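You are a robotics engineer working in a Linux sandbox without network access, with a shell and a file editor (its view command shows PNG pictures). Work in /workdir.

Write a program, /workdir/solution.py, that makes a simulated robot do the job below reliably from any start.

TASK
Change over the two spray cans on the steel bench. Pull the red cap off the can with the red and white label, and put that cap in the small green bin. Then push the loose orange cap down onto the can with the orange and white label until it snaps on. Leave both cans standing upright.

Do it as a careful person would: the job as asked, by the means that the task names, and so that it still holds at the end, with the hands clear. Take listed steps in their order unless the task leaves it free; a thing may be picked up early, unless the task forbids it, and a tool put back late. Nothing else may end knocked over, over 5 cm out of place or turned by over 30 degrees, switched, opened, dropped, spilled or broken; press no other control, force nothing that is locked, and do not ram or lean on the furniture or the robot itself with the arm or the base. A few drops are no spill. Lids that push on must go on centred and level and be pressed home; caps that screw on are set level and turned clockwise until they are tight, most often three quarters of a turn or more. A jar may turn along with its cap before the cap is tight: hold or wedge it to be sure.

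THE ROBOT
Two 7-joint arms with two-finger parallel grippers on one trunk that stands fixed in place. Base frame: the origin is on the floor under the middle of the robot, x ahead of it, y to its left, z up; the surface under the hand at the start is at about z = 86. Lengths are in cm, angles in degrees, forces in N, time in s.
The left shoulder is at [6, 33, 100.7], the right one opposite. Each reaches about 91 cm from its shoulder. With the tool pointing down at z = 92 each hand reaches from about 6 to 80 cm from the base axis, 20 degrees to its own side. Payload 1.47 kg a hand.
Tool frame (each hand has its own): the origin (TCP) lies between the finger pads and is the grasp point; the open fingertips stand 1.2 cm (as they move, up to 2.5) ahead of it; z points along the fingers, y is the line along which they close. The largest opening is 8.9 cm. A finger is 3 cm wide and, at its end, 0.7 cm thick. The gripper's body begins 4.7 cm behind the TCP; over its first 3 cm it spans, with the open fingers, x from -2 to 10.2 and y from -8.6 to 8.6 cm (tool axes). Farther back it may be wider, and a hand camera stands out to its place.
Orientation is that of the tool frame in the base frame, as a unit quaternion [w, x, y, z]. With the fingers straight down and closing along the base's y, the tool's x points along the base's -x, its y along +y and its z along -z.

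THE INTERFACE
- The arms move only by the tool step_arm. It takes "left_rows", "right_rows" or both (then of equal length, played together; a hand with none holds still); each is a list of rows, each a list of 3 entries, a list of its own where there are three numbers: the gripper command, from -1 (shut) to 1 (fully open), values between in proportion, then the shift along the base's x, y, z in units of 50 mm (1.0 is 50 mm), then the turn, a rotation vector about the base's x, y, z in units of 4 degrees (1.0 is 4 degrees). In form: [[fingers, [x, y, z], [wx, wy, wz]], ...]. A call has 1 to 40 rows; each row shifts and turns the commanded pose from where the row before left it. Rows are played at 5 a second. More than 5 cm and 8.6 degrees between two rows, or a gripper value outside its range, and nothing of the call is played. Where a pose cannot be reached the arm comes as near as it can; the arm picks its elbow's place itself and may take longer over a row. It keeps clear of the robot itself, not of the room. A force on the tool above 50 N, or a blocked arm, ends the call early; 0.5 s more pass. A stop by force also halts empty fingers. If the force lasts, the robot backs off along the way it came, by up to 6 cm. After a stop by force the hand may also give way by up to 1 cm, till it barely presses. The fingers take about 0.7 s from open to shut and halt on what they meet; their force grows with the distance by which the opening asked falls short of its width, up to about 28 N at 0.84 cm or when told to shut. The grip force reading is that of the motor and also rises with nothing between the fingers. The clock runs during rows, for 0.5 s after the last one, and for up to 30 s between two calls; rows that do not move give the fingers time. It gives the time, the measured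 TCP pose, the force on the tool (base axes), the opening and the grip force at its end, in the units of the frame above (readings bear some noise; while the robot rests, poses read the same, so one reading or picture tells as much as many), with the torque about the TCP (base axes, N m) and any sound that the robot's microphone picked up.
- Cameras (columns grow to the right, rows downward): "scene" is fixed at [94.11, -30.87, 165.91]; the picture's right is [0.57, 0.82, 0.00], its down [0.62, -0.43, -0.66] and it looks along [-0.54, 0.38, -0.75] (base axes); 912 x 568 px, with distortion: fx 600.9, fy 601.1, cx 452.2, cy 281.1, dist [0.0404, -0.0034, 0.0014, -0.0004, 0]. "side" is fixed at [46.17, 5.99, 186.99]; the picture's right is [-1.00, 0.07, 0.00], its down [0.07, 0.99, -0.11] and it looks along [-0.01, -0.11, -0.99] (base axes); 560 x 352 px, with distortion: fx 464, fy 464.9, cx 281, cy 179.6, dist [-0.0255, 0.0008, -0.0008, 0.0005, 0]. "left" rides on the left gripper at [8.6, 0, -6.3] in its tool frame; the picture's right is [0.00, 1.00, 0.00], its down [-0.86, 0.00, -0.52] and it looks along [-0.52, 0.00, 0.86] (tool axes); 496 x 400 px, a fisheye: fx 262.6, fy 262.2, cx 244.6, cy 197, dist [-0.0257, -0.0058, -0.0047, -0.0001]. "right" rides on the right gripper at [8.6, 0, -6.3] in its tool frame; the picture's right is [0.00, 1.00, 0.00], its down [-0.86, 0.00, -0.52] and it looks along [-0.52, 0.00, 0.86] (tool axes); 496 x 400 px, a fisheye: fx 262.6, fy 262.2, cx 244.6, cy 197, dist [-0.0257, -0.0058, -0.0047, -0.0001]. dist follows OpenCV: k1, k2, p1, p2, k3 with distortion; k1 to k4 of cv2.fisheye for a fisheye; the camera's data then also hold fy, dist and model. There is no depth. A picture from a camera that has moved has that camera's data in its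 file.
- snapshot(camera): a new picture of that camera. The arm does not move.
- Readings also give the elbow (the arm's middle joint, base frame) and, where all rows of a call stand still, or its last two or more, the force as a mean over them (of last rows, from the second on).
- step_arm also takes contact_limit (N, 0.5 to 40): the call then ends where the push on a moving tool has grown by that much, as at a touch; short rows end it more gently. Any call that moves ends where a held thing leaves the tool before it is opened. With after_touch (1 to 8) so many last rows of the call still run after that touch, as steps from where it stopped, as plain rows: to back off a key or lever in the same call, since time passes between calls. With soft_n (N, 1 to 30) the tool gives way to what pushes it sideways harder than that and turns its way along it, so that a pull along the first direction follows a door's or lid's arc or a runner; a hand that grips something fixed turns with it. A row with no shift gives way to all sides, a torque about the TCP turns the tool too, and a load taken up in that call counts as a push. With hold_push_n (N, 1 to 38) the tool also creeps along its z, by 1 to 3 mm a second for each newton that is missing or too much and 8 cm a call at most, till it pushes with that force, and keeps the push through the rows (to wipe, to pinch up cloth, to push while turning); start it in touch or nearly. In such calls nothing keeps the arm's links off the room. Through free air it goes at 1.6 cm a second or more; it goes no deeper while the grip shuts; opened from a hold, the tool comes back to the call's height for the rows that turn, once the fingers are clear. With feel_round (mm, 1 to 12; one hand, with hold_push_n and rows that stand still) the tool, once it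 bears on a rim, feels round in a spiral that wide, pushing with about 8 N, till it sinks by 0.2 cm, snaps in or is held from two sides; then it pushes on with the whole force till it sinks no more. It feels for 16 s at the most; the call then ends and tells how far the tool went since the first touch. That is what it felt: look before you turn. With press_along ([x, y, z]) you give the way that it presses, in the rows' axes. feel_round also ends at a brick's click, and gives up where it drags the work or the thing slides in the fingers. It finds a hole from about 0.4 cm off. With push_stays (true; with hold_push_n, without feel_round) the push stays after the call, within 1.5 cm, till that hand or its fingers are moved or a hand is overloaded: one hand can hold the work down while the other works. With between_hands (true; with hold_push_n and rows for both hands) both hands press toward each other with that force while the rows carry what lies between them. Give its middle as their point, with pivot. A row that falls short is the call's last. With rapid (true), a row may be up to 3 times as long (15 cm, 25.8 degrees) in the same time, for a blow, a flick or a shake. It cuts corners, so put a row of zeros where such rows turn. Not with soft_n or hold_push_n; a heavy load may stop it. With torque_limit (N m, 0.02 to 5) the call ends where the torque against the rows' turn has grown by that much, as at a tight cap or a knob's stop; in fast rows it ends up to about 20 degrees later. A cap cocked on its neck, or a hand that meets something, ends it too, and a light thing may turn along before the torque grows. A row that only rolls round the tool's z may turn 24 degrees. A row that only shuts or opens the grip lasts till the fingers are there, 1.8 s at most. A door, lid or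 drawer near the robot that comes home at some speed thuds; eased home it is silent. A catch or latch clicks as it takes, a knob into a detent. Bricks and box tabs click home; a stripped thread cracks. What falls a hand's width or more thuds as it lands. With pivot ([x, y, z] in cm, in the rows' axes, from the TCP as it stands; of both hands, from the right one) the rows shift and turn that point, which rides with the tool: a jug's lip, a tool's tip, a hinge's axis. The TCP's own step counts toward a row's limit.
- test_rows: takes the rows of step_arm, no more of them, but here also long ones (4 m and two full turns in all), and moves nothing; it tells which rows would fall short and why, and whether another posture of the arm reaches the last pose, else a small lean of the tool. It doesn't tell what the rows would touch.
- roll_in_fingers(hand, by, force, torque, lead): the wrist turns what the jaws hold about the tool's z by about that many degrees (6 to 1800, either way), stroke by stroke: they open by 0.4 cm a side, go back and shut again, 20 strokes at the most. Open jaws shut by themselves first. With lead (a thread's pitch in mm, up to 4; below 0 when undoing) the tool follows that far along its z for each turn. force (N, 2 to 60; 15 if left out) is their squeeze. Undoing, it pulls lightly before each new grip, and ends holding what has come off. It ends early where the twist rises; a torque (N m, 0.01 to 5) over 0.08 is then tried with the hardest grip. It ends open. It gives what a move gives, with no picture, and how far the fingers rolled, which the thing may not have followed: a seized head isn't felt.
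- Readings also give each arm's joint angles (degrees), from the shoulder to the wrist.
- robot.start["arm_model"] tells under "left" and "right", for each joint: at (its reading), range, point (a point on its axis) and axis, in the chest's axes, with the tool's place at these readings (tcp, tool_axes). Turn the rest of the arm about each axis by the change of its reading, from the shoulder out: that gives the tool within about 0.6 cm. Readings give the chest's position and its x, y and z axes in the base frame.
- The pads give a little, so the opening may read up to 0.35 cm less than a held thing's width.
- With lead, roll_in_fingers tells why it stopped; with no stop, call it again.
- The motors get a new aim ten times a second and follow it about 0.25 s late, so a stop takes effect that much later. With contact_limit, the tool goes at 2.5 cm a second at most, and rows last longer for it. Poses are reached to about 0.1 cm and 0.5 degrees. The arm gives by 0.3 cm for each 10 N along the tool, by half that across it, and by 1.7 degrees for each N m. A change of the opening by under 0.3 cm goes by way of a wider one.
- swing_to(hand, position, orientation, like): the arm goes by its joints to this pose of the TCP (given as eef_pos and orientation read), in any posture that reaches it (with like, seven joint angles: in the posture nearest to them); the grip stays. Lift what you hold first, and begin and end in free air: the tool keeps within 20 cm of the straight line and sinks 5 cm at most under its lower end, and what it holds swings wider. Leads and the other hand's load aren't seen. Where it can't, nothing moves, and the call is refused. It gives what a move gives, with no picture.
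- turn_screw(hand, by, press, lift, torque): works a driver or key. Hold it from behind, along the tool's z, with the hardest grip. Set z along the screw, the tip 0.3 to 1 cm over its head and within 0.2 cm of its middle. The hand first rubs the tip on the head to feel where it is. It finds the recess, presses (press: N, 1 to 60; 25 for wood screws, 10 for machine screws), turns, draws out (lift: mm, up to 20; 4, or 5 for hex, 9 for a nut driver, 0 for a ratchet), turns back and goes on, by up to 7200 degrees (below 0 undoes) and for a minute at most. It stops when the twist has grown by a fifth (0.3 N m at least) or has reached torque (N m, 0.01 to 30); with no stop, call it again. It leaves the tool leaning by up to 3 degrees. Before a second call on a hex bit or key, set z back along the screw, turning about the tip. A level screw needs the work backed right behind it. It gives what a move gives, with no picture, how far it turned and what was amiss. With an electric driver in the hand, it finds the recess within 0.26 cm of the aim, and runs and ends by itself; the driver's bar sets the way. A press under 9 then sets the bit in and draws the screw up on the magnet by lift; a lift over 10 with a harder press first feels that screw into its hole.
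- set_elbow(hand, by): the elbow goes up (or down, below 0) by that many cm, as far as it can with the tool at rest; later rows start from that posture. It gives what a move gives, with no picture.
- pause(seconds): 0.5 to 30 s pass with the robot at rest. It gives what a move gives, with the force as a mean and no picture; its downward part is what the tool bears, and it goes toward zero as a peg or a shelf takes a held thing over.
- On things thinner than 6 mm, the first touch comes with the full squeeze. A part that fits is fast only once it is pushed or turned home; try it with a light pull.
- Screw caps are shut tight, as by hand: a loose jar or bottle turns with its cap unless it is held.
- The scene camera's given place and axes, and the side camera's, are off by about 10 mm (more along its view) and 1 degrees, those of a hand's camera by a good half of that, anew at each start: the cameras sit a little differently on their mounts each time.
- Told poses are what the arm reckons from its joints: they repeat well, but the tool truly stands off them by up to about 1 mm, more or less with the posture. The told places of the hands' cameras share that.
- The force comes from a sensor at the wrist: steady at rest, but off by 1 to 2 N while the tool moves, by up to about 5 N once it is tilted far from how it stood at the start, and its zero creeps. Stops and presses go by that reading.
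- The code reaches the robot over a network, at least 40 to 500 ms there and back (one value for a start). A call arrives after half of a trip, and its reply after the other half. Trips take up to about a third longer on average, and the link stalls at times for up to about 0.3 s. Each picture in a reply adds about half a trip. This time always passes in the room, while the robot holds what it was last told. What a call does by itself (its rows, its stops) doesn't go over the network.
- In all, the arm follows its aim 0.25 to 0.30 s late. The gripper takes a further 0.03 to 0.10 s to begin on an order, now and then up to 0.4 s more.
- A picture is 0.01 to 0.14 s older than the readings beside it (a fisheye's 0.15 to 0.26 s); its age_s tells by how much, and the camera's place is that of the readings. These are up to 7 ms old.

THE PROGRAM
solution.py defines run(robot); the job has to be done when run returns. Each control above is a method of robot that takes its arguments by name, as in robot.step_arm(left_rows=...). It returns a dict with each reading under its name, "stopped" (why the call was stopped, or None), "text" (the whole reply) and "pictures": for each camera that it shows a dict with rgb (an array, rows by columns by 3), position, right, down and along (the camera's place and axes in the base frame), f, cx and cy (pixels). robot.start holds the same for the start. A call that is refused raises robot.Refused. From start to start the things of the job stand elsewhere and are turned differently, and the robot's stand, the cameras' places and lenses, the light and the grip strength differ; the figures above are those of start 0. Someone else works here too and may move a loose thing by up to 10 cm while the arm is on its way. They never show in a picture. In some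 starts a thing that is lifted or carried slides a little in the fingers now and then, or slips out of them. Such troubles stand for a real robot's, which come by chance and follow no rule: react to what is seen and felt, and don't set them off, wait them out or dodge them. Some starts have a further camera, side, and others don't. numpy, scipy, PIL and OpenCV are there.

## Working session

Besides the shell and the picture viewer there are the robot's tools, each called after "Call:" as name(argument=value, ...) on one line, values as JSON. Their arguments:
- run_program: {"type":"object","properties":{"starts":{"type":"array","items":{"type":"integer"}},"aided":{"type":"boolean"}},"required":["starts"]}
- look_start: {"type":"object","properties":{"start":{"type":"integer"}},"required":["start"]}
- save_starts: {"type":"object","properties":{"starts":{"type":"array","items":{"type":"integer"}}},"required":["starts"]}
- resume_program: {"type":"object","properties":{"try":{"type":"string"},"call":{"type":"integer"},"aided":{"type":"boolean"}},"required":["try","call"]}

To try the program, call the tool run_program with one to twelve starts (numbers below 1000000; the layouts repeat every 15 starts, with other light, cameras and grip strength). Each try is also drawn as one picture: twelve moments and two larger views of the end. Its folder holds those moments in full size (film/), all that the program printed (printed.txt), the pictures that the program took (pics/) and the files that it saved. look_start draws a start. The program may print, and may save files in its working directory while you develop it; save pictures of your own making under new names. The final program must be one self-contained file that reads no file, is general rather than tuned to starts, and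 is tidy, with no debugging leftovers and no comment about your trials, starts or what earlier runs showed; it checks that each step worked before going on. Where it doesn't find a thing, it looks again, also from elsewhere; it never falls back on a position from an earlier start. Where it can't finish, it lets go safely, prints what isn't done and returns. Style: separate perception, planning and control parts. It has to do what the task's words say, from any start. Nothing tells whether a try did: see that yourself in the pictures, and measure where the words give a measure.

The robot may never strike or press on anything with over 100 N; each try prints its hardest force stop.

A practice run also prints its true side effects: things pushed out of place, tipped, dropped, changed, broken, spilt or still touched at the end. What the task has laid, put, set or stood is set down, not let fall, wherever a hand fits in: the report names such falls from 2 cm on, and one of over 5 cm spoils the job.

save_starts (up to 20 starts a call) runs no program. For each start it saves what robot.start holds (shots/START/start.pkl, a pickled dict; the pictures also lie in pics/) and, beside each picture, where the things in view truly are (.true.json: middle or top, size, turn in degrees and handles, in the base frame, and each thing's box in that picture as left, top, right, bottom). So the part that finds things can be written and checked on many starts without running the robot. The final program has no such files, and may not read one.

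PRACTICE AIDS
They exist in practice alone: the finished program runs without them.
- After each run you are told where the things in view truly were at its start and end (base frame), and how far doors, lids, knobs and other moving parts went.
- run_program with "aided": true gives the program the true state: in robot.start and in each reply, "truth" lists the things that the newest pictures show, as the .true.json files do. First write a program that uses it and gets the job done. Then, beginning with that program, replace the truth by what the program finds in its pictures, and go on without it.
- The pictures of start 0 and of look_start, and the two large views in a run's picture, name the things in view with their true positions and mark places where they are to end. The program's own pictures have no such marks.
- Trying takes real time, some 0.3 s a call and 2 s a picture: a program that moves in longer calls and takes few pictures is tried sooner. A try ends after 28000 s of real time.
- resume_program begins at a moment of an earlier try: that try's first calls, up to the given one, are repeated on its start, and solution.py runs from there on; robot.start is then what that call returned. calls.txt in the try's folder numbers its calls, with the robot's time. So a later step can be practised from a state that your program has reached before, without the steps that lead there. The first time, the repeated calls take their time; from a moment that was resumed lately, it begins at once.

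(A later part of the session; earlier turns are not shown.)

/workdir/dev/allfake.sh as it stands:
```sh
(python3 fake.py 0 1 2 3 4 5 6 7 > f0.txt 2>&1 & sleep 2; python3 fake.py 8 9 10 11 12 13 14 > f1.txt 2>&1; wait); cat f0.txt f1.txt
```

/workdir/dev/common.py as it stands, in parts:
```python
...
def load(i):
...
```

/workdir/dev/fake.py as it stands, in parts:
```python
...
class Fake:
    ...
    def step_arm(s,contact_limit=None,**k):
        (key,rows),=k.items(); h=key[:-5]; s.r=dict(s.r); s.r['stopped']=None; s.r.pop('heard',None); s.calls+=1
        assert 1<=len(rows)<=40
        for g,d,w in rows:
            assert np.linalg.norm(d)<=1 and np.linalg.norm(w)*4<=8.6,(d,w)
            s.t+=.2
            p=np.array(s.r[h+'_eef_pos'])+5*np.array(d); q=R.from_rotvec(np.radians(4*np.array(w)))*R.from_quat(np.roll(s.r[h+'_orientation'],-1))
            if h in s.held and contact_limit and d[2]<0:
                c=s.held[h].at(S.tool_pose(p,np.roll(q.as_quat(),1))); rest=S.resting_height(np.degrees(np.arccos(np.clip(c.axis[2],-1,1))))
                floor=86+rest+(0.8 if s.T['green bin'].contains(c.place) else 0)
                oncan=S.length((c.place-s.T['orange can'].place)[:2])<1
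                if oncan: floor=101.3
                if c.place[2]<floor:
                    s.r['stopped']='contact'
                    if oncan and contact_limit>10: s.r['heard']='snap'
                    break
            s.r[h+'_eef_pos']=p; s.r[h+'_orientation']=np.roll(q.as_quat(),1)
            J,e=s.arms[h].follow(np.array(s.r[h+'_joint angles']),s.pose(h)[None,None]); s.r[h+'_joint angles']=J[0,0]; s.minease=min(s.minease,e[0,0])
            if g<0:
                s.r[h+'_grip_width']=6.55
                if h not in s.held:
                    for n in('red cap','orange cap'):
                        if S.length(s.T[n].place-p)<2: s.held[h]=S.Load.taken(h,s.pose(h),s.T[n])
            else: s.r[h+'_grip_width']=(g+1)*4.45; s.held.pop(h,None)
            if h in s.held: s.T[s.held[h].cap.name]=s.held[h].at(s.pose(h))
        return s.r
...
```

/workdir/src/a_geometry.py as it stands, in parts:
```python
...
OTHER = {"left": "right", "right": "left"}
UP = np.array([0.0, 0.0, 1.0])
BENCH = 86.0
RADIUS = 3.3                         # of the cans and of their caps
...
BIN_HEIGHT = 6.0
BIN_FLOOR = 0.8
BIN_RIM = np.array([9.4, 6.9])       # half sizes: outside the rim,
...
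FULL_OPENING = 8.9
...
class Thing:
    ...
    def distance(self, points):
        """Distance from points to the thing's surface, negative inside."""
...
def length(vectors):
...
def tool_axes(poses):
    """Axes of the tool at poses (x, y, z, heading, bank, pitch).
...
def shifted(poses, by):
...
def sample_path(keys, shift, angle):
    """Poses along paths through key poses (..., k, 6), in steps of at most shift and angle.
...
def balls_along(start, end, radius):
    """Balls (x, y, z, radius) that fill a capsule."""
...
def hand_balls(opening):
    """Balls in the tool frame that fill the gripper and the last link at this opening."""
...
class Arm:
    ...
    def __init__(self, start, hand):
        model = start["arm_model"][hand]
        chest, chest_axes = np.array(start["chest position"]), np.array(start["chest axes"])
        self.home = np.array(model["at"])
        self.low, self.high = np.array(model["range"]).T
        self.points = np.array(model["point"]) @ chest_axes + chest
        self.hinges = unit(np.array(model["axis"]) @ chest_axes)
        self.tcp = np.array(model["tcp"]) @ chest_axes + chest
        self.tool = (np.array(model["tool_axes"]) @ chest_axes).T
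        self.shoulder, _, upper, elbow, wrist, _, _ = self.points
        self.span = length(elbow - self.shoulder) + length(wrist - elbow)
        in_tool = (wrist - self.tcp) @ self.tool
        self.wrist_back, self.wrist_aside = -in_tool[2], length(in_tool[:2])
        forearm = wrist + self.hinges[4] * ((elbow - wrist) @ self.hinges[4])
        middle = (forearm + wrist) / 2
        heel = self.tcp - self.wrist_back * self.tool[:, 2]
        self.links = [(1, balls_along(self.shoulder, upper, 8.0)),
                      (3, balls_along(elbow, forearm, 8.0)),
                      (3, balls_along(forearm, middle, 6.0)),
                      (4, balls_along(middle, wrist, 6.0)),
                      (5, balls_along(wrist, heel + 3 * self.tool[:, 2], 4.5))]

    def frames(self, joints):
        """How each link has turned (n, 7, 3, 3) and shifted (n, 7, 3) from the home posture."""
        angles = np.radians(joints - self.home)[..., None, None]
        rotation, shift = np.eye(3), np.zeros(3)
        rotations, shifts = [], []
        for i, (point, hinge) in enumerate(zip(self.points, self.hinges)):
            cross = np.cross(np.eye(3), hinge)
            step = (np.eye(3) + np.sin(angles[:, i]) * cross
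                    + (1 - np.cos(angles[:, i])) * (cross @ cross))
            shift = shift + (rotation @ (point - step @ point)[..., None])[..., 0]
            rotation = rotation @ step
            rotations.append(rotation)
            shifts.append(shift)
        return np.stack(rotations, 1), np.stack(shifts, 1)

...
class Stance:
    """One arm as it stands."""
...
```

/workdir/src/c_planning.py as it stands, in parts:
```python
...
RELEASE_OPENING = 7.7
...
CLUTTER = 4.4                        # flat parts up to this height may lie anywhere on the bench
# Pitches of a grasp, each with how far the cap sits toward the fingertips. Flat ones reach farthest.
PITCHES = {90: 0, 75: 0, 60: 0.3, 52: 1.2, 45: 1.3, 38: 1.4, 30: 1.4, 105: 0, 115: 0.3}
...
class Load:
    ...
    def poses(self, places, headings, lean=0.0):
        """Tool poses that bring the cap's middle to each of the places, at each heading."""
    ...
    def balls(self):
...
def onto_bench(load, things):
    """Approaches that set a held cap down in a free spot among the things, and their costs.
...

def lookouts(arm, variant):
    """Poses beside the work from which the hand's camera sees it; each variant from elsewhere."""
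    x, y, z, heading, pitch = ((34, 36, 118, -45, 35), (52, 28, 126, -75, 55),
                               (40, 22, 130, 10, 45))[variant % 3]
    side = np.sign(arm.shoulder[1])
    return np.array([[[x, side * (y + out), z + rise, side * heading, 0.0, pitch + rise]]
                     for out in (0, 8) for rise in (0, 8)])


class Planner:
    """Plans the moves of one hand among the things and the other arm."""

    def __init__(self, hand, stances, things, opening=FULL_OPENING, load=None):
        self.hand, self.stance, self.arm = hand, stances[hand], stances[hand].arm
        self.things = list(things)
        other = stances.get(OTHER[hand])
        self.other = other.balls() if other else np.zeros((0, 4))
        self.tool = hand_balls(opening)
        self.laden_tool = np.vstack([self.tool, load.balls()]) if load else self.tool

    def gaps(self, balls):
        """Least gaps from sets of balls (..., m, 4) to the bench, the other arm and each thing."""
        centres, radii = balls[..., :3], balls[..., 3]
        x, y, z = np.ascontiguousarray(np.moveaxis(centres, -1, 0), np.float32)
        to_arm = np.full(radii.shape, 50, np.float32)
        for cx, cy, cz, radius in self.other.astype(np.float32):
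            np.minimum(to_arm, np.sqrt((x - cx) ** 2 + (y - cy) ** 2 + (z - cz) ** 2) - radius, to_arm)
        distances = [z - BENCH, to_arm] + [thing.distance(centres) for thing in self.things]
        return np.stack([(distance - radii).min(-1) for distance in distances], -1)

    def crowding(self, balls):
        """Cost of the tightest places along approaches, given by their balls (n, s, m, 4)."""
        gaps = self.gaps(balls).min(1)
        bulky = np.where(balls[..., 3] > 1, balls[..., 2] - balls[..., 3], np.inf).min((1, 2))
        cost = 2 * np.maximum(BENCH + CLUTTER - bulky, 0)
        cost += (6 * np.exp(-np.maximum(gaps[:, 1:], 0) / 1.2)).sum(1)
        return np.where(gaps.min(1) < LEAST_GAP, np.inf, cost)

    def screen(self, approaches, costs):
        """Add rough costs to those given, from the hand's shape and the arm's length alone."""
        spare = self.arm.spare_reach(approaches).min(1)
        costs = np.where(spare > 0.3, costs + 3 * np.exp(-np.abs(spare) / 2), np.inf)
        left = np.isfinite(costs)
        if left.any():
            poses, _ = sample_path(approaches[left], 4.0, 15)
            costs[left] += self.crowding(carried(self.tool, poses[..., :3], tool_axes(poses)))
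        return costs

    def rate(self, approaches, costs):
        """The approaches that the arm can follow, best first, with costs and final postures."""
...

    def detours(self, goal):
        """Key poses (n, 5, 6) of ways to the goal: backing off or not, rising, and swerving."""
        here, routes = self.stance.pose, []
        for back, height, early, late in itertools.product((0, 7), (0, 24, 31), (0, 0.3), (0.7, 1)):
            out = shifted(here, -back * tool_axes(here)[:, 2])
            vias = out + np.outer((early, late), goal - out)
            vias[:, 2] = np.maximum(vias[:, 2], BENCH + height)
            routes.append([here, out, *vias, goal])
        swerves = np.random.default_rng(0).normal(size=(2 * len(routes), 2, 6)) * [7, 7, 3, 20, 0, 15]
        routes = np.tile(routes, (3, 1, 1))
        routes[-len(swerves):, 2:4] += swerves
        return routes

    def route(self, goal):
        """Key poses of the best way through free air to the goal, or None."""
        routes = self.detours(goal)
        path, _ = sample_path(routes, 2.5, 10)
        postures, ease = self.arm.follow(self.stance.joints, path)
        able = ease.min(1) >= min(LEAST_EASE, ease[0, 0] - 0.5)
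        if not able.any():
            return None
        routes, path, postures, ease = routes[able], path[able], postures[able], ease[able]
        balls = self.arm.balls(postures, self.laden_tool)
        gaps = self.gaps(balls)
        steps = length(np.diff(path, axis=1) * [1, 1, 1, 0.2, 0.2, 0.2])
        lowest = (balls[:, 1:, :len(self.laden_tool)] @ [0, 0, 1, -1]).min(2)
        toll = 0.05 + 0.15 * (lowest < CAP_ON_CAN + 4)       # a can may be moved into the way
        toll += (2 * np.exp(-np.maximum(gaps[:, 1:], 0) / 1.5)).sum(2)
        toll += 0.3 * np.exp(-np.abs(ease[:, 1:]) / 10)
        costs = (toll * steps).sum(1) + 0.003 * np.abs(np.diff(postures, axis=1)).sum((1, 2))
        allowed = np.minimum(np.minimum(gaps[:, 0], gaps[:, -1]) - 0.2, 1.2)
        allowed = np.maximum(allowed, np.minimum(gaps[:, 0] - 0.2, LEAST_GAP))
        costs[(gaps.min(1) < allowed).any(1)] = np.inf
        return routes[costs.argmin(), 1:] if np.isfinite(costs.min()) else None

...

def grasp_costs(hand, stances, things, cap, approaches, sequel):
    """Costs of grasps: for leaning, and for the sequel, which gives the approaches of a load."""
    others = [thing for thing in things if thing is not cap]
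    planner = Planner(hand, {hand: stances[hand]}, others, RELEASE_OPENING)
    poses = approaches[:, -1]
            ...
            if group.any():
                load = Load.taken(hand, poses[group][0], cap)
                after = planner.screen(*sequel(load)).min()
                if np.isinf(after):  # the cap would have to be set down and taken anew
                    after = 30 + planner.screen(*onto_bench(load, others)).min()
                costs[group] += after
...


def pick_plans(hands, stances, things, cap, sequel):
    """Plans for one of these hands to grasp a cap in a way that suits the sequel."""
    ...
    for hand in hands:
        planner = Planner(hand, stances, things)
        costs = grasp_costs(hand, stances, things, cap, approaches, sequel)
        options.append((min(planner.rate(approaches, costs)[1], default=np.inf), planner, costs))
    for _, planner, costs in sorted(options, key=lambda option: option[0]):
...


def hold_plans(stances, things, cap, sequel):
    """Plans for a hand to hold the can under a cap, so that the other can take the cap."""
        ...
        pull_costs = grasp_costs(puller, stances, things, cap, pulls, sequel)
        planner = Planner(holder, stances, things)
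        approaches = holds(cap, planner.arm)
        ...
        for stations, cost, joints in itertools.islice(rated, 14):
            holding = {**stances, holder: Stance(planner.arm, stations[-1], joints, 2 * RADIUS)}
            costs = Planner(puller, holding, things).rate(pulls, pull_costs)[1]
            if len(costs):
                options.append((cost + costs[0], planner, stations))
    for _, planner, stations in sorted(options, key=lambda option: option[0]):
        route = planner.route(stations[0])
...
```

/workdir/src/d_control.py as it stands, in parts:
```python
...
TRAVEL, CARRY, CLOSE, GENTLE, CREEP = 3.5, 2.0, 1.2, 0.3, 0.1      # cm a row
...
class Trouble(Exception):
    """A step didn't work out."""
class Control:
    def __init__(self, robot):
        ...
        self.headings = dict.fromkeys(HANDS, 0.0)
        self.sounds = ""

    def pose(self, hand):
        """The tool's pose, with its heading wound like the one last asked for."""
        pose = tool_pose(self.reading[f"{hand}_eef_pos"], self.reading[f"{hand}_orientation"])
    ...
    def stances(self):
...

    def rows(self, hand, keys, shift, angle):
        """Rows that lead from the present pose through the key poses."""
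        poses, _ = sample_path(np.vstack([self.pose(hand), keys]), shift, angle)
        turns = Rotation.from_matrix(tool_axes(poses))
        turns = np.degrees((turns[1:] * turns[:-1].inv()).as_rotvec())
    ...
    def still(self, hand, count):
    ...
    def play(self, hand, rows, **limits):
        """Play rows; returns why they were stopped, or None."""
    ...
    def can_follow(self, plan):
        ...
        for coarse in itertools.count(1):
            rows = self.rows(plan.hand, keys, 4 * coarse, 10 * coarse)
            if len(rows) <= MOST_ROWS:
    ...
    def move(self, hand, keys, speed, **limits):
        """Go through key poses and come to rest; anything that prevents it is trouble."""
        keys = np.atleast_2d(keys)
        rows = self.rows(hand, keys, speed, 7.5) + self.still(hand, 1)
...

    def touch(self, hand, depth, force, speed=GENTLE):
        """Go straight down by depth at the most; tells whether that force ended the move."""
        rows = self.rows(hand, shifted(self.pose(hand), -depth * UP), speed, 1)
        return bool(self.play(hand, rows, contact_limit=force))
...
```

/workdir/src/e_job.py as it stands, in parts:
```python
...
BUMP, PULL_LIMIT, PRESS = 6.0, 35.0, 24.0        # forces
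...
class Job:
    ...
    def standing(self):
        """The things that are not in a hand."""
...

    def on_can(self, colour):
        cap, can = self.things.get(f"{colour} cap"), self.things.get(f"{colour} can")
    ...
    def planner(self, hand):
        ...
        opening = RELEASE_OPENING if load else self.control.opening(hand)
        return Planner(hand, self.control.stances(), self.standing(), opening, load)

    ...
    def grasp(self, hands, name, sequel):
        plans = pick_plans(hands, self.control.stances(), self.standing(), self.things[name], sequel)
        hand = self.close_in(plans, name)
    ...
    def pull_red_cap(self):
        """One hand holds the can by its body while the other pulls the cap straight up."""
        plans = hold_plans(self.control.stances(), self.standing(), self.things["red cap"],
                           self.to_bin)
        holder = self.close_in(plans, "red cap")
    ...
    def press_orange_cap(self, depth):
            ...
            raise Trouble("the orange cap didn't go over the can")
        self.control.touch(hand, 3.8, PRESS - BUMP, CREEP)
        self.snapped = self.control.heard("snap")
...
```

View /workdir/dev/m1.png

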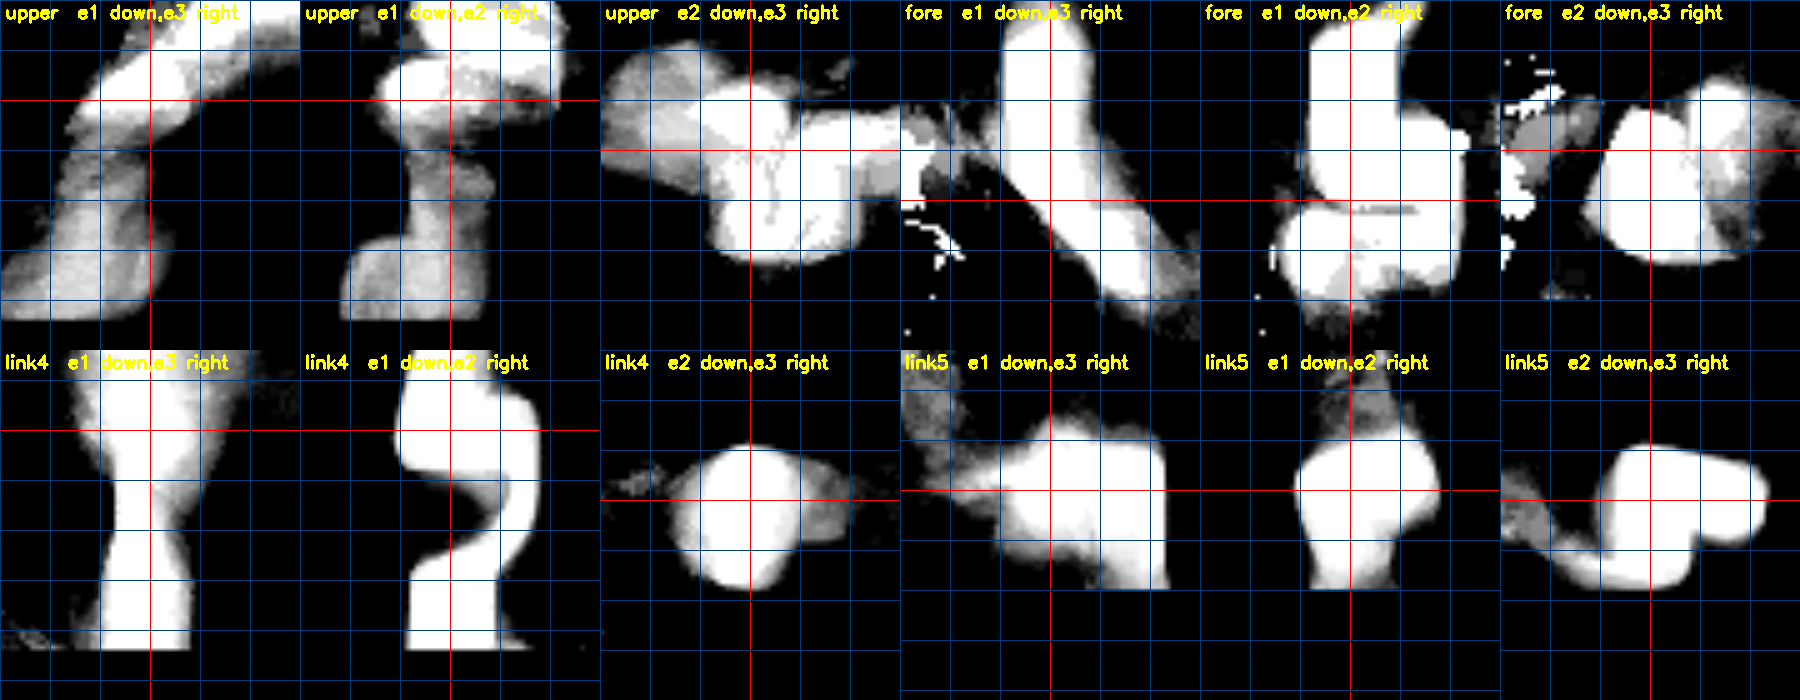

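```bash
cd /workdir/dev && python3 - <<'E'
p='../src/a_geometry.py'; s=open(p).read()
a=s.index("        forearm = wrist + self.hinges[4]"); b=s.index("    def frames(self, joints)")
s=s[:a]+'''        self.side = np.sign(self.shoulder[1])            # the arms are mirror images
        back = self.hinges[4] * np.sign((elbow - wrist) @ self.hinges[4])
        elbow_out, wrist_out = self.side * self.hinges[[3, 5]]
        heel = self.tcp - (self.wrist_back + 1.5) * self.tool[:, 2]
        self.links = [(1, balls_along(self.shoulder, upper, 8.0)),
                      (3, balls_along(elbow - 2 * elbow_out, elbow + 7 * elbow_out, 6.5)),
                      (3, balls_along(elbow + 7 * elbow_out, wrist + 26 * back + 7 * elbow_out, 5.5)),
                      (3, balls_along(wrist + 27 * back, wrist + 16 * back, 4.9)),
                      (4, balls_along(wrist + 12 * back + 3.5 * wrist_out,
                                      wrist + 4 * back + 6.5 * wrist_out, 4.2)),
                      (4, balls_along(wrist - 2.2 * wrist_out, wrist + 5.4 * wrist_out, 4.8)),
                      (5, balls_along((wrist + heel) / 2, heel, 5.0))]

'''+s[b:]
s=s.replace("BIN_FLOOR = 0.8","BIN_FLOOR = 0.5")
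open(p,'w').write(s)

p='../src/c_planning.py'; s=open(p).read()
s=s.replace('''# Pitches of a grasp''','''REAR_CORNER = 60.0                   # no camera watches beside the stand: keep |y| - x under this
# Pitches of a grasp''')
a=s.index("def lookouts"); b=s.index("    def gaps(self")
s=s[:a]+'''def lookouts(arm, variant):
    """Poses beside the work from which the hand's camera sees it; each variant from elsewhere."""
    x, y, z, heading, pitch = ((48, 37, 116, -55, 45), (64, 26, 120, -70, 60),
                               (54, 22, 124, 0, 55))[variant]
    return np.array([[[x + ahead, arm.side * (y + out), z + out, arm.side * heading, 0.0, pitch]]
                     for out in (0, 6) for ahead in (0, 6, -6)])


@dataclass
class World:
    """What a plan has to reckon with."""
    stances: dict
    things: list
    bumps: list                      # tool poses that something unseen kept a hand from reaching


class Planner:
    """Plans the moves of one hand among the things and the other arm."""

    def __init__(self, hand, world, opening=FULL_OPENING, load=None):
        self.hand, self.stance, self.arm = hand, world.stances[hand], world.stances[hand].arm
        self.things, self.bumps = world.things, world.bumps
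        other = world.stances.get(OTHER[hand])
        self.other = other.balls() if other else np.zeros((0, 4))
        self.tool = hand_balls(opening)
        self.laden_tool = np.vstack([self.tool, load.balls()]) if load else self.tool

'''+s[b:]
s=s.replace('''"""Least gaps from sets of balls (..., m, 4) to the bench, the other arm and each thing."""''','''"""Least gaps from balls (..., m, 4) to the bench, rear corners, other arm and things."""''')
s=s.replace('''        distances = [z - BENCH, to_arm] + [thing.distance(centres) for thing in self.things]
''','''        distances = [z - BENCH, np.maximum((REAR_CORNER - np.abs(y) + x) / np.sqrt(2), x), to_arm]
        distances += [thing.distance(centres) for thing in self.things]
''')
s=s.replace('''    def crowding(self, balls):''','''    def wariness(self, poses):
        """Cost of poses (..., 6) for being like those at which a hand was blocked."""
        cost = np.zeros(poses.shape[:-1])
        for bump in self.bumps:
            across = np.sin(np.radians(poses[..., 3] - bump[3]))
            cost += 20 * np.exp(-(length(poses[..., :3] - bump[:3]) / 5) ** 2 - (across / 0.5) ** 2)
        return cost

    def crowding(self, balls):''')
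s=s.replace('''        left = np.isfinite(costs)
''','''        costs += self.wariness(approaches).max(1)
        left = np.isfinite(costs)
''')
s=s.replace("        toll += 0.3 * np.exp(-np.abs(ease[:, 1:]) / 10)\n","        toll += 0.3 * np.exp(-np.abs(ease[:, 1:]) / 10) + self.wariness(path[:, 1:])\n")
s=s.replace("def grasp_costs(hand, stances, things, cap,","def grasp_costs(hand, world, cap,")
s=s.replace("others = [thing for thing in things if thing is not cap]","others = [thing for thing in world.things if thing is not cap]")
s=s.replace("Planner(hand, {hand: stances[hand]}, others, RELEASE_OPENING)","Planner(hand, World({hand: world.stances[hand]}, others, []), RELEASE_OPENING)")
s=s.replace("after = planner.screen(*sequel(load)).min()","after = planner.least_cost(*sequel(load))")
s=s.replace("planner.screen(*onto_bench(load, others)).min()","planner.least_cost(*onto_bench(load, others))")
s=s.replace("min(planner.rate(approaches, costs)[1], default=np.inf)","planner.least_cost(approaches, costs)")
s=s.replace('''    def detours(self''','''    def least_cost(self, approaches, costs):
        return min(self.rate(approaches, costs)[1], default=np.inf)

    def detours(self''')
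s=s.replace("stances, things, cap","world, cap").replace("Planner(hand, stances, things)","Planner(hand, world)").replace("Planner(holder, stances, things)","Planner(holder, world)")
s=s.replace('''            holding = {**stances, holder: Stance(planner.arm, stations[-1], joints, 2 * RADIUS)}
            costs = Planner(puller, holding, things).rate(pulls, pull_costs)[1]
            if len(costs):
                options.append((cost + costs[0], planner, stations))
''','''            holding = Stance(planner.arm, stations[-1], joints, 2 * RADIUS)
            then = replace(world, stances={**world.stances, holder: holding})
            cost += Planner(puller, then).least_cost(pulls, pull_costs)
            if np.isfinite(cost):
                options.append((cost, planner, stations))
''')
open(p,'w').write(s)

p='../src/d_control.py'; s=open(p).read()
s=s.replace('''        self.sounds = ""

    def pose''','''        self.sounds = ""
        self.bumps = []

    def pose''')
a=s.index("    def rows(self"); b=s.index("        turns = Rotation.from_matrix(tool_axes")
s=s[:a]+'''    def path(self, hand, keys, shift, angle=7.5):
        """Poses, a row apart, from the present one through the key poses."""
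        return sample_path(np.vstack([self.pose(hand), keys]), shift, angle)[0]

    def rows(self, hand, poses):
'''+s[b:]
s=s.replace("rows = self.rows(plan.hand, keys, 4 * coarse, 10 * coarse)","rows = self.rows(plan.hand, self.path(plan.hand, keys, 4 * coarse, 10 * coarse))")
a=s.index("        keys = np.atleast_2d(keys)"); b=s.index("    def touch(self")
s=s[:a]+'''        poses = self.path(hand, keys, speed)
        stopped = self.play(hand, self.rows(hand, poses) + self.still(hand, 1), **limits)
        now = self.pose(hand)
        off = length(poses[:, :3] - now[:3]) + length(tool_axes(poses) - tool_axes(now)).sum(1) * 5
        reached = off.argmin()
        self.headings[hand] = poses[reached, 3]
        if stopped and "left the tool" not in stopped:
            self.bumps.append(poses[min(reached + 1, len(poses) - 1)])
            back = poses[max(reached - 2, 0)]
            self.play(hand, self.rows(hand, self.path(hand, back, CLOSE)))
        if stopped or off[-1] > 1.2:
            raise Trouble(f"the {hand} hand didn't arrive: {stopped or 'it fell short'}")

'''+s[b:]
s=s.replace("rows = self.rows(hand, shifted(self.pose(hand), -depth * UP), speed, 1)","rows = self.rows(hand, self.path(hand, shifted(self.pose(hand), -depth * UP), speed))")
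open(p,'w').write(s)

p='../src/e_job.py'; s=open(p).read()
s=s.replace('''    def on_can(self''','''    def world(self):
        return World(self.control.stances(), self.standing(), self.control.bumps)

    def on_can(self''')
s=s.replace('''hold_plans(self.control.stances(), self.standing(), self.things["red cap"],
                           self.to_bin)''','''hold_plans(self.world(), self.things["red cap"], self.to_bin)''')
s=s.replace("Planner(hand, self.control.stances(), self.standing(), opening","Planner(hand, self.world(), opening").replace("pick_plans(hands, self.control.stances(), self.standing(),","pick_plans(hands, self.world(),")
s=s.replace("PRESS - BUMP","PRESS")
open(p,'w').write(s)
E
sed -i 's/(0.8 if s.T/(0.5 if s.T/' fake.py
bash allfake.sh | awk '/layout/{n=0} n++<9'
```

```text
layout 0
   8.6s right [  49.    12.    95.3 -273.7    0.     9. ] gaps [ 4.8 14.2 25.9  0.8  1.   5.   3.4  1.2] ease 35.0 J6 73.0
   2.9s left [ 49.   12.  102.1 -80.    0.   75. ] gaps [ 6.7 11.5  3.   2.2  1.1  9.9 20.4 12.4] ease 63.0 J6 61.0
   0.5s left [ 70.    8.2  89.6 -57.    0.   75. ] gaps [ 1.7 15.3 40.2  8.1  1.5 16.2 18. ] ease 44.0 J6 56.0
   2.3s right [  42.     0.    89.1 -250.     0.    90. ] gaps [ 1.7 15.3 25.7  4.7 17.3 11.3 13.5  1.1] ease 61.0 J6 52.0
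   0.3s right [  59.   -14.8  102.1 -280.     0.    90. ] gaps [ 6.7 15.3 37.6 18.8 21.3 13.2  1.7] ease 50.0 J6 77.0
Done.
   cpu 16 robot 76 calls 46 looks 19 ease 34
layout 1
   6.9s left [ 52.4  13.8  95.3 -82.5   0.    5. ] gaps [ 4.1 11.5 42.   1.   1.4  3.1 18.9 12.9] ease 29.0 J6 97.0
   2.1s right [  52.4   13.6  102.4 -270.     0.    60. ] gaps [ 6.7 15.3  3.9  2.2  1.1  9.4 13.  16.5] ease 42.0 J6 55.0
   0.4s right [  69.6    9.    89.9 -345.     0.    60. ] gaps [ 1.9 15.3 22.7  4.4  1.4  4.2 15.3] ease 43.0 J6 33.0
   1.9s right [  37.     0.    89.1 -240.     0.    90. ] gaps [ 1.7 13.1 26.5  8.7 22.3 18.6  7.8  1.1] ease 53.0 J6 50.0
   0.3s right [  50.5  -10.3  102.1 -260.     0.    90. ] gaps [ 6.7 15.3 31.9 13.6 21.4 14.5  1.7] ease 67.0 J6 73.0
Done.
   cpu 13 robot 77 calls 46 looks 19 ease 28
layout 2
   6.9s left [ 47.4  12.   95.3 -96.9   0.    5. ] gaps [ 4.1 14.8 42.   1.   1.4  8.2 17.2  8.8] ease 26.0 J6 108.0
   2.3s right [  47.5   11.3  103.  -260.     0.    52. ] gaps [ 6.7 15.3  4.5  2.3  1.1 13.1  9.7 12.6] ease 58.0 J6 57.0
   0.4s right [  72.     9.1   90.5 -294.     0.    52. ] gaps [ 2.5 15.3 29.3 12.4  1.2  2.8 16.4] ease 34.0 J6 43.0
   1.8s left [  42.     0.    89.1 -110.     0.    90. ] gaps [ 1.7 15.3 25.7  3.8 21.9 12.1  2.8  1.1] ease 61.0 J6 52.0
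   0.2s left [  47.4  -10.   102.1 -110.     0.    90. ] gaps [ 6.7 15.3 13.2 16.1 26.7 21.4  1.7] ease 36.0 J6 80.0
Done.
   cpu 13 robot 78 calls 46 looks 19 ease 26
layout 3
   6.0s left [ 45.7  17.   95.3 -92.    0.    5. ] gaps [ 4.1  9.5 42.   1.   1.4  7.8 17.7  8.5] ease 23.0 J6 107.0
   2.4s right [ 45.7  16.9 102.4 100.    0.   60. ] gaps [ 6.7 15.3  3.8  2.2  1.1 12.2 11.2 12.3] ease 47.0 J6 55.0
   0.4s right [67.3  8.5 89.9 59.   0.  60. ] gaps [ 1.9 15.3 26.8 11.3  1.2  4.  14.3] ease 49.0 J6 35.0
   1.8s left [  42.     5.    89.1 -120.     0.    90. ] gaps [ 1.7 13.4 31.2  3.2 16.   8.6  2.1  1.1] ease 54.0 J6 50.0
   0.2s left [  45.7   -5.   102.1 -120.     0.    90. ] gaps [ 6.7 15.3 19.7 15.4 21.3 17.6  1.7] ease 53.0 J6 76.0
Done.
   cpu 13 robot 76 calls 46 looks 19 ease 23
layout 4
   5.3s right [  59.4   21.8   95.3 -304.3    0.     5. ] gaps [ 4.1 15.3 12.5  1.   1.4  5.3  4.6  4.1] ease 11.0 J6 38.0
   2.1s left [  59.4   21.9  102.4 -100.     0.    60. ] gaps [ 6.7 15.3  3.3  2.2  1.1 15.  24.2 23.1] ease 43.0 J6 86.0
   0.4s left [ 77.8   7.   89.9 -62.    0.   60. ] gaps [ 1.9 15.3 42.   1.1  1.2 15.5 18.8] ease 25.0 J6 61.0
   1.9s right [  37.     5.    89.1 -230.     0.    90. ] gaps [ 1.7 15.3 22.8 15.8 30.8 15.9 12.6  1.1] ease 62.0 J6 52.0
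   0.3s right [  55.3   -7.1  102.1 -250.     0.    90. ] gaps [ 6.7 15.3 29.1 19.1 20.4 14.8  1.7] ease 51.0 J6 76.0
Done.
   cpu 12 robot 78 calls 46 looks 19 ease 10
layout 5
   5.6s left [ 59.3  11.7  95.3 -81.8   0.    5. ] gaps [ 4.1 15.3 42.   1.   1.4 18.2 11.7 12.7] ease 34.0 J6 94.0
   2.0s right [  59.1   10.8  103.  -280.     0.    45. ] gaps [ 6.7 15.3  4.4  2.3  1.1 21.5  4.1 16.9] ease 50.0 J6 52.0
   0.3s right [  88.3   -6.    91.9 -337.     0.    45. ] gaps [ 3.9 15.3 40.9 15.2  0.5  2.7 16.5] ease 4.0 J6 36.0
   2.0s right [  42.     0.    89.1 -240.     0.    90. ] gaps [ 1.7 15.3 26.9  8.7 37.1 33.3  8.6  1.1] ease 61.0 J6 52.0
   0.2s right [  58.7   -4.8  102.1 -260.     0.    90. ] gaps [ 6.7 15.3 27.1  7.9 23.6 20.3  1.7] ease 36.0 J6 81.0
Done.
   cpu 12 robot 75 calls 46 looks 19 ease 4
layout 6
   5.3s left [ 59.7   8.4  95.3 275.4   0.    5. ] gaps [ 4.1 15.3 42.   1.   1.4 14.3  8.2  9.6] ease 37.0 J6 101.0
   1.8s right [  60.1    7.3  102.8 -250.     0.    30. ] gaps [ 6.7 15.3  4.2  2.3  1.1 14.1  2.4 14.3] ease 25.0 J6 94.0
   0.2s right [  86.1    1.3   92.9 -306.     0.    30. ] gaps [ 4.9 15.3 42.  14.1  0.5  4.2 19.8] ease 5.0 J6 46.0
   1.9s right [  42.     5.    89.1 -240.     0.    90. ] gaps [ 1.7 15.3 22.7  6.5 34.2 28.4  9.2  1.1] ease 70.0 J6 54.0
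   0.2s right [  57.5   -4.7  102.1 -260.     0.    90. ] gaps [ 6.7 15.3 26.7  6.8 22.9 14.   1.7] ease 40.0 J6 80.0
Done.
   cpu 11 robot 75 calls 46 looks 19 ease 5
layout 7
   6.4s left [  50.    12.    95.3 -105.5    0.     5. ] gaps [ 4.1 15.3 42.   1.   1.4  7.4 16.5  9.8] ease 29.0 J6 119.0
   2.5s right [ 50.   11.8 102.4  90.    0.   60. ] gaps [ 6.7 15.3  3.7  2.2  1.1 11.8 11.2 13. ] ease 52.0 J6 53.0
   0.4s right [70.8 -3.8 89.9 82.   0.  60. ] gaps [ 1.9 15.3 37.3 17.6  1.4  8.9 18. ] ease 39.0 J6 58.0
   1.9s right [ 42.    0.   89.1 100.    0.   90. ] gaps [ 1.7 15.3 24.7  4.8 17.6 11.5  3.8  1.1] ease 61.0 J6 52.0
   0.2s right [ 50.  -10.  102.1  80.    0.   90. ] gaps [ 6.7 15.3 31.6 11.7 16.4 10.1  1.7] ease 68.0 J6 73.0
Done.
   cpu 13 robot 76 calls 46 looks 19 ease 28
layout 8
   8.8s left [ 51.7   2.   95.3 -94.2   0.    5. ] gaps [ 4.1 15.3 38.6  1.   1.4  2.3 13.3  8.6] ease 32.0 J6 88.0
   3.0s right [  51.7    2.   102.1 -270.     0.    75. ] gaps [ 6.7 15.3  3.3  2.2  1.1  8.8 10.2 12.7] ease 48.0 J6 67.0
   0.5s right [  68.1   -0.    89.6 -293.     0.    75. ] gaps [ 1.7 15.3 34.7  4.7  1.5  6.  20.7] ease 35.0 J6 62.0
   2.0s right [  37.    -5.    89.1 -220.     0.    90. ] gaps [ 1.7  9.6 30.2  5.2 21.9 15.8  8.8  1.1] ease 46.0 J6 49.0
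   0.3s right [  51.7  -15.7  102.1 -250.     0.    90. ] gaps [ 6.7 15.3 37.9  9.1 17.2 10.8  1.7] ease 70.0 J6 72.0
Done.
   cpu 16 robot 77 calls 46 looks 19 ease 24
layout 9
   8.3s left [ 37.   17.   95.3 242.7   0.    5. ] gaps [ 4.1  9.6 42.   1.   1.4 10.1 23.   6.3] ease 34.0 J6 92.0
   2.7s right [  37.    17.   102.1 -280.     0.    75. ] gaps [ 6.7 15.3  3.2  2.2  1.1 15.3 22.6 12.1] ease 53.0 J6 56.0
   0.4s right [  63.     7.1   89.6 -320.     0.    75. ] gaps [ 1.7 15.3 26.8 16.4  1.5  4.5 12.4] ease 46.0 J6 48.0
   1.9s right [  42.     5.    89.1 -200.     0.    90. ] gaps [ 1.7 15.3 20.1  4.3 13.6  5.9 10.3  1.1] ease 64.0 J6 54.0
   0.2s right [  56.1   -8.5  102.1 -220.     0.    90. ] gaps [ 6.7 15.3 31.3 20.5 12.7 10.   1.7] ease 51.0 J6 76.0
Done.
   cpu 15 robot 79 calls 46 looks 19 ease -inf
layout 10
   4.7s left [ 68.9  10.9  95.3 -89.4   0.    5. ] gaps [ 4.1 15.3 42.   1.   1.4  6.5 16.9 20.5] ease 47.0 J6 106.0
   2.0s right [ 68.4  10.1 103.   60.    0.   45. ] gaps [ 6.7 15.3  3.6  2.3  1.1 12.9  9.4 21.4] ease 36.0 J6 39.0
   0.3s right [55.7  4.4 90.  90.   0.  45. ] gaps [ 2.  15.3 27.1  6.1 17.2  5.1  3.5] ease 65.0 J6 50.0
   3.7s left [  55.7    5.4   89.4 -114.6    0.    90. ] gaps [ 2.  15.3 28.5  6.   1.1 17.7  9.1  7. ] ease 60.0 J6 60.0
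   0.3s left [  55.7    5.4   89.1 -110.     0.    90. ] gaps [ 1.4 15.3 30.2  5.7 18.1  9.9  6.8] ease 67.0 J6 60.0
   3.6s left [  55.7    5.4   89.4 -107.9    0.    90. ] gaps [ 2.  15.3 28.2  5.2  1.1 17.5  9.7  6.5] ease 60.0 J6 61.0
   0.3s left [  55.7    5.4   89.1 -110.     0.    90. ] gaps [ 1.4 15.3 30.2  5.7 18.1  9.9  6.8] ease 67.0 J6 60.0
   3.9s left [  55.7    5.4   89.4 -111.4    0.    90. ] gaps [ 2.  15.3 28.4  5.6  1.1 17.6  9.4  6.7] ease 60.0 J6 61.0
layout 11
   6.9s left [ 56.7   6.2  95.3 -97.8   0.    5. ] gaps [ 4.1 15.3 42.   1.   1.4 13.3 21.2 21.8] ease 37.0 J6 99.0
   2.2s right [  56.6    5.5  103.  -280.     0.    52. ] gaps [ 6.7 15.3  4.6  2.3  1.1 16.  11.7 23.4] ease 57.0 J6 52.0
   0.4s right [  78.4   -8.    90.5 -383.     0.    52. ] gaps [ 2.5 15.3 31.3  2.9  1.1  7.2 13.9] ease 37.0 J6 40.0
Trying again: no clear way was found.
Trying again: no clear way was found.
Trying again: no clear way was found.
Trying again: no clear way was found.
Trying again: no clear way was found.
layout 12
   7.0s left [ 56.   10.1  95.3 265.4   0.    5. ] gaps [ 4.1 15.4 42.   1.   1.4 11.2 16.3 23.8] ease 34.0 J6 106.0
   2.8s right [  56.    10.   102.4 -280.     0.    60. ] gaps [ 6.7 15.3  3.9  2.2  1.1 14.  11.8 25. ] ease 44.0 J6 56.0
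   0.5s right [  68.1  -12.3   89.9 -321.     0.    60. ] gaps [ 1.9 15.3 42.  14.9  1.4  5.4 19.9] ease 74.0 J6 31.0
   2.0s left [ 32.  -10.   89.1 220.    0.   90. ] gaps [ 1.7 15.4 15.6 21.4 27.1 15.   5.3  1.1] ease 65.0 J6 53.0
   0.2s left [ 45.8  -9.9 102.1 230.    0.   90. ] gaps [ 6.7 15.4 16.7 16.6 17.3 11.   1.7] ease 41.0 J6 79.0
Done.
   cpu 14 robot 76 calls 46 looks 19 ease 33
layout 13
   3.9s left [  72.2   21.7   95.3 -439.7    0.     5. ] gaps [ 4.1 15.3 42.   1.   1.4 14.6 13.8 21.7] ease 45.0 J6 95.0
   1.6s right [ 71.6  20.6 102.8  60.    0.   30. ] gaps [ 6.7 15.3  3.1  2.3  1.1 13.8  6.1 13.6] ease 15.0 J6 24.0
   0.3s right [89.3 -5.8 92.9 15.   0.  30. ] gaps [ 4.9 15.3 41.  19.7  0.8  4.5 15.4] ease 23.0 J6 6.0
   2.3s left [  47.3    5.7   90.  -470.     0.    52. ] gaps [ 2.3 15.3 34.4 14.3 32.2 27.6 12.6  1.1] ease 55.0 J6 60.0
   0.2s left [  72.1    3.6  103.  -420.     0.    52. ] gaps [ 6.7 15.3 39.5  8.4 16.1 12.2  1.7] ease 43.0 J6 49.0
Done.
   cpu 10 robot 79 calls 46 looks 19 ease 15
layout 14
   7.1s right [58.9  6.5 95.3 56.7  0.   5. ] gaps [ 4.1 13.  27.3  1.   1.4  5.4  1.2  3.8] ease 25.0 J6 60.0
   2.5s left [  58.9    6.5  102.1 -100.     0.    75. ] gaps [ 6.7 15.3  2.9  2.2  1.1  9.7 14.  14.3] ease 32.0 J6 76.0
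   0.4s left [75.5  7.9 89.6 -8.   0.  75. ] gaps [ 1.7 15.3 36.8  4.5  1.5 16.5 21.7] ease 23.0 J6 60.0
   2.1s right [ 42.    0.   89.1 120.    0.   90. ] gaps [ 1.7 15.3 30.2  6.  22.9 19.2 13.   1.1] ease 61.0 J6 52.0
   0.3s right [ 58.9 -14.5 102.1  90.    0.   90. ] gaps [ 6.7 15.3 42.  10.7 22.8 12.4  1.7] ease 50.0 J6 77.0
Done.
   cpu 14 robot 77 calls 46 looks 19 ease 15
```

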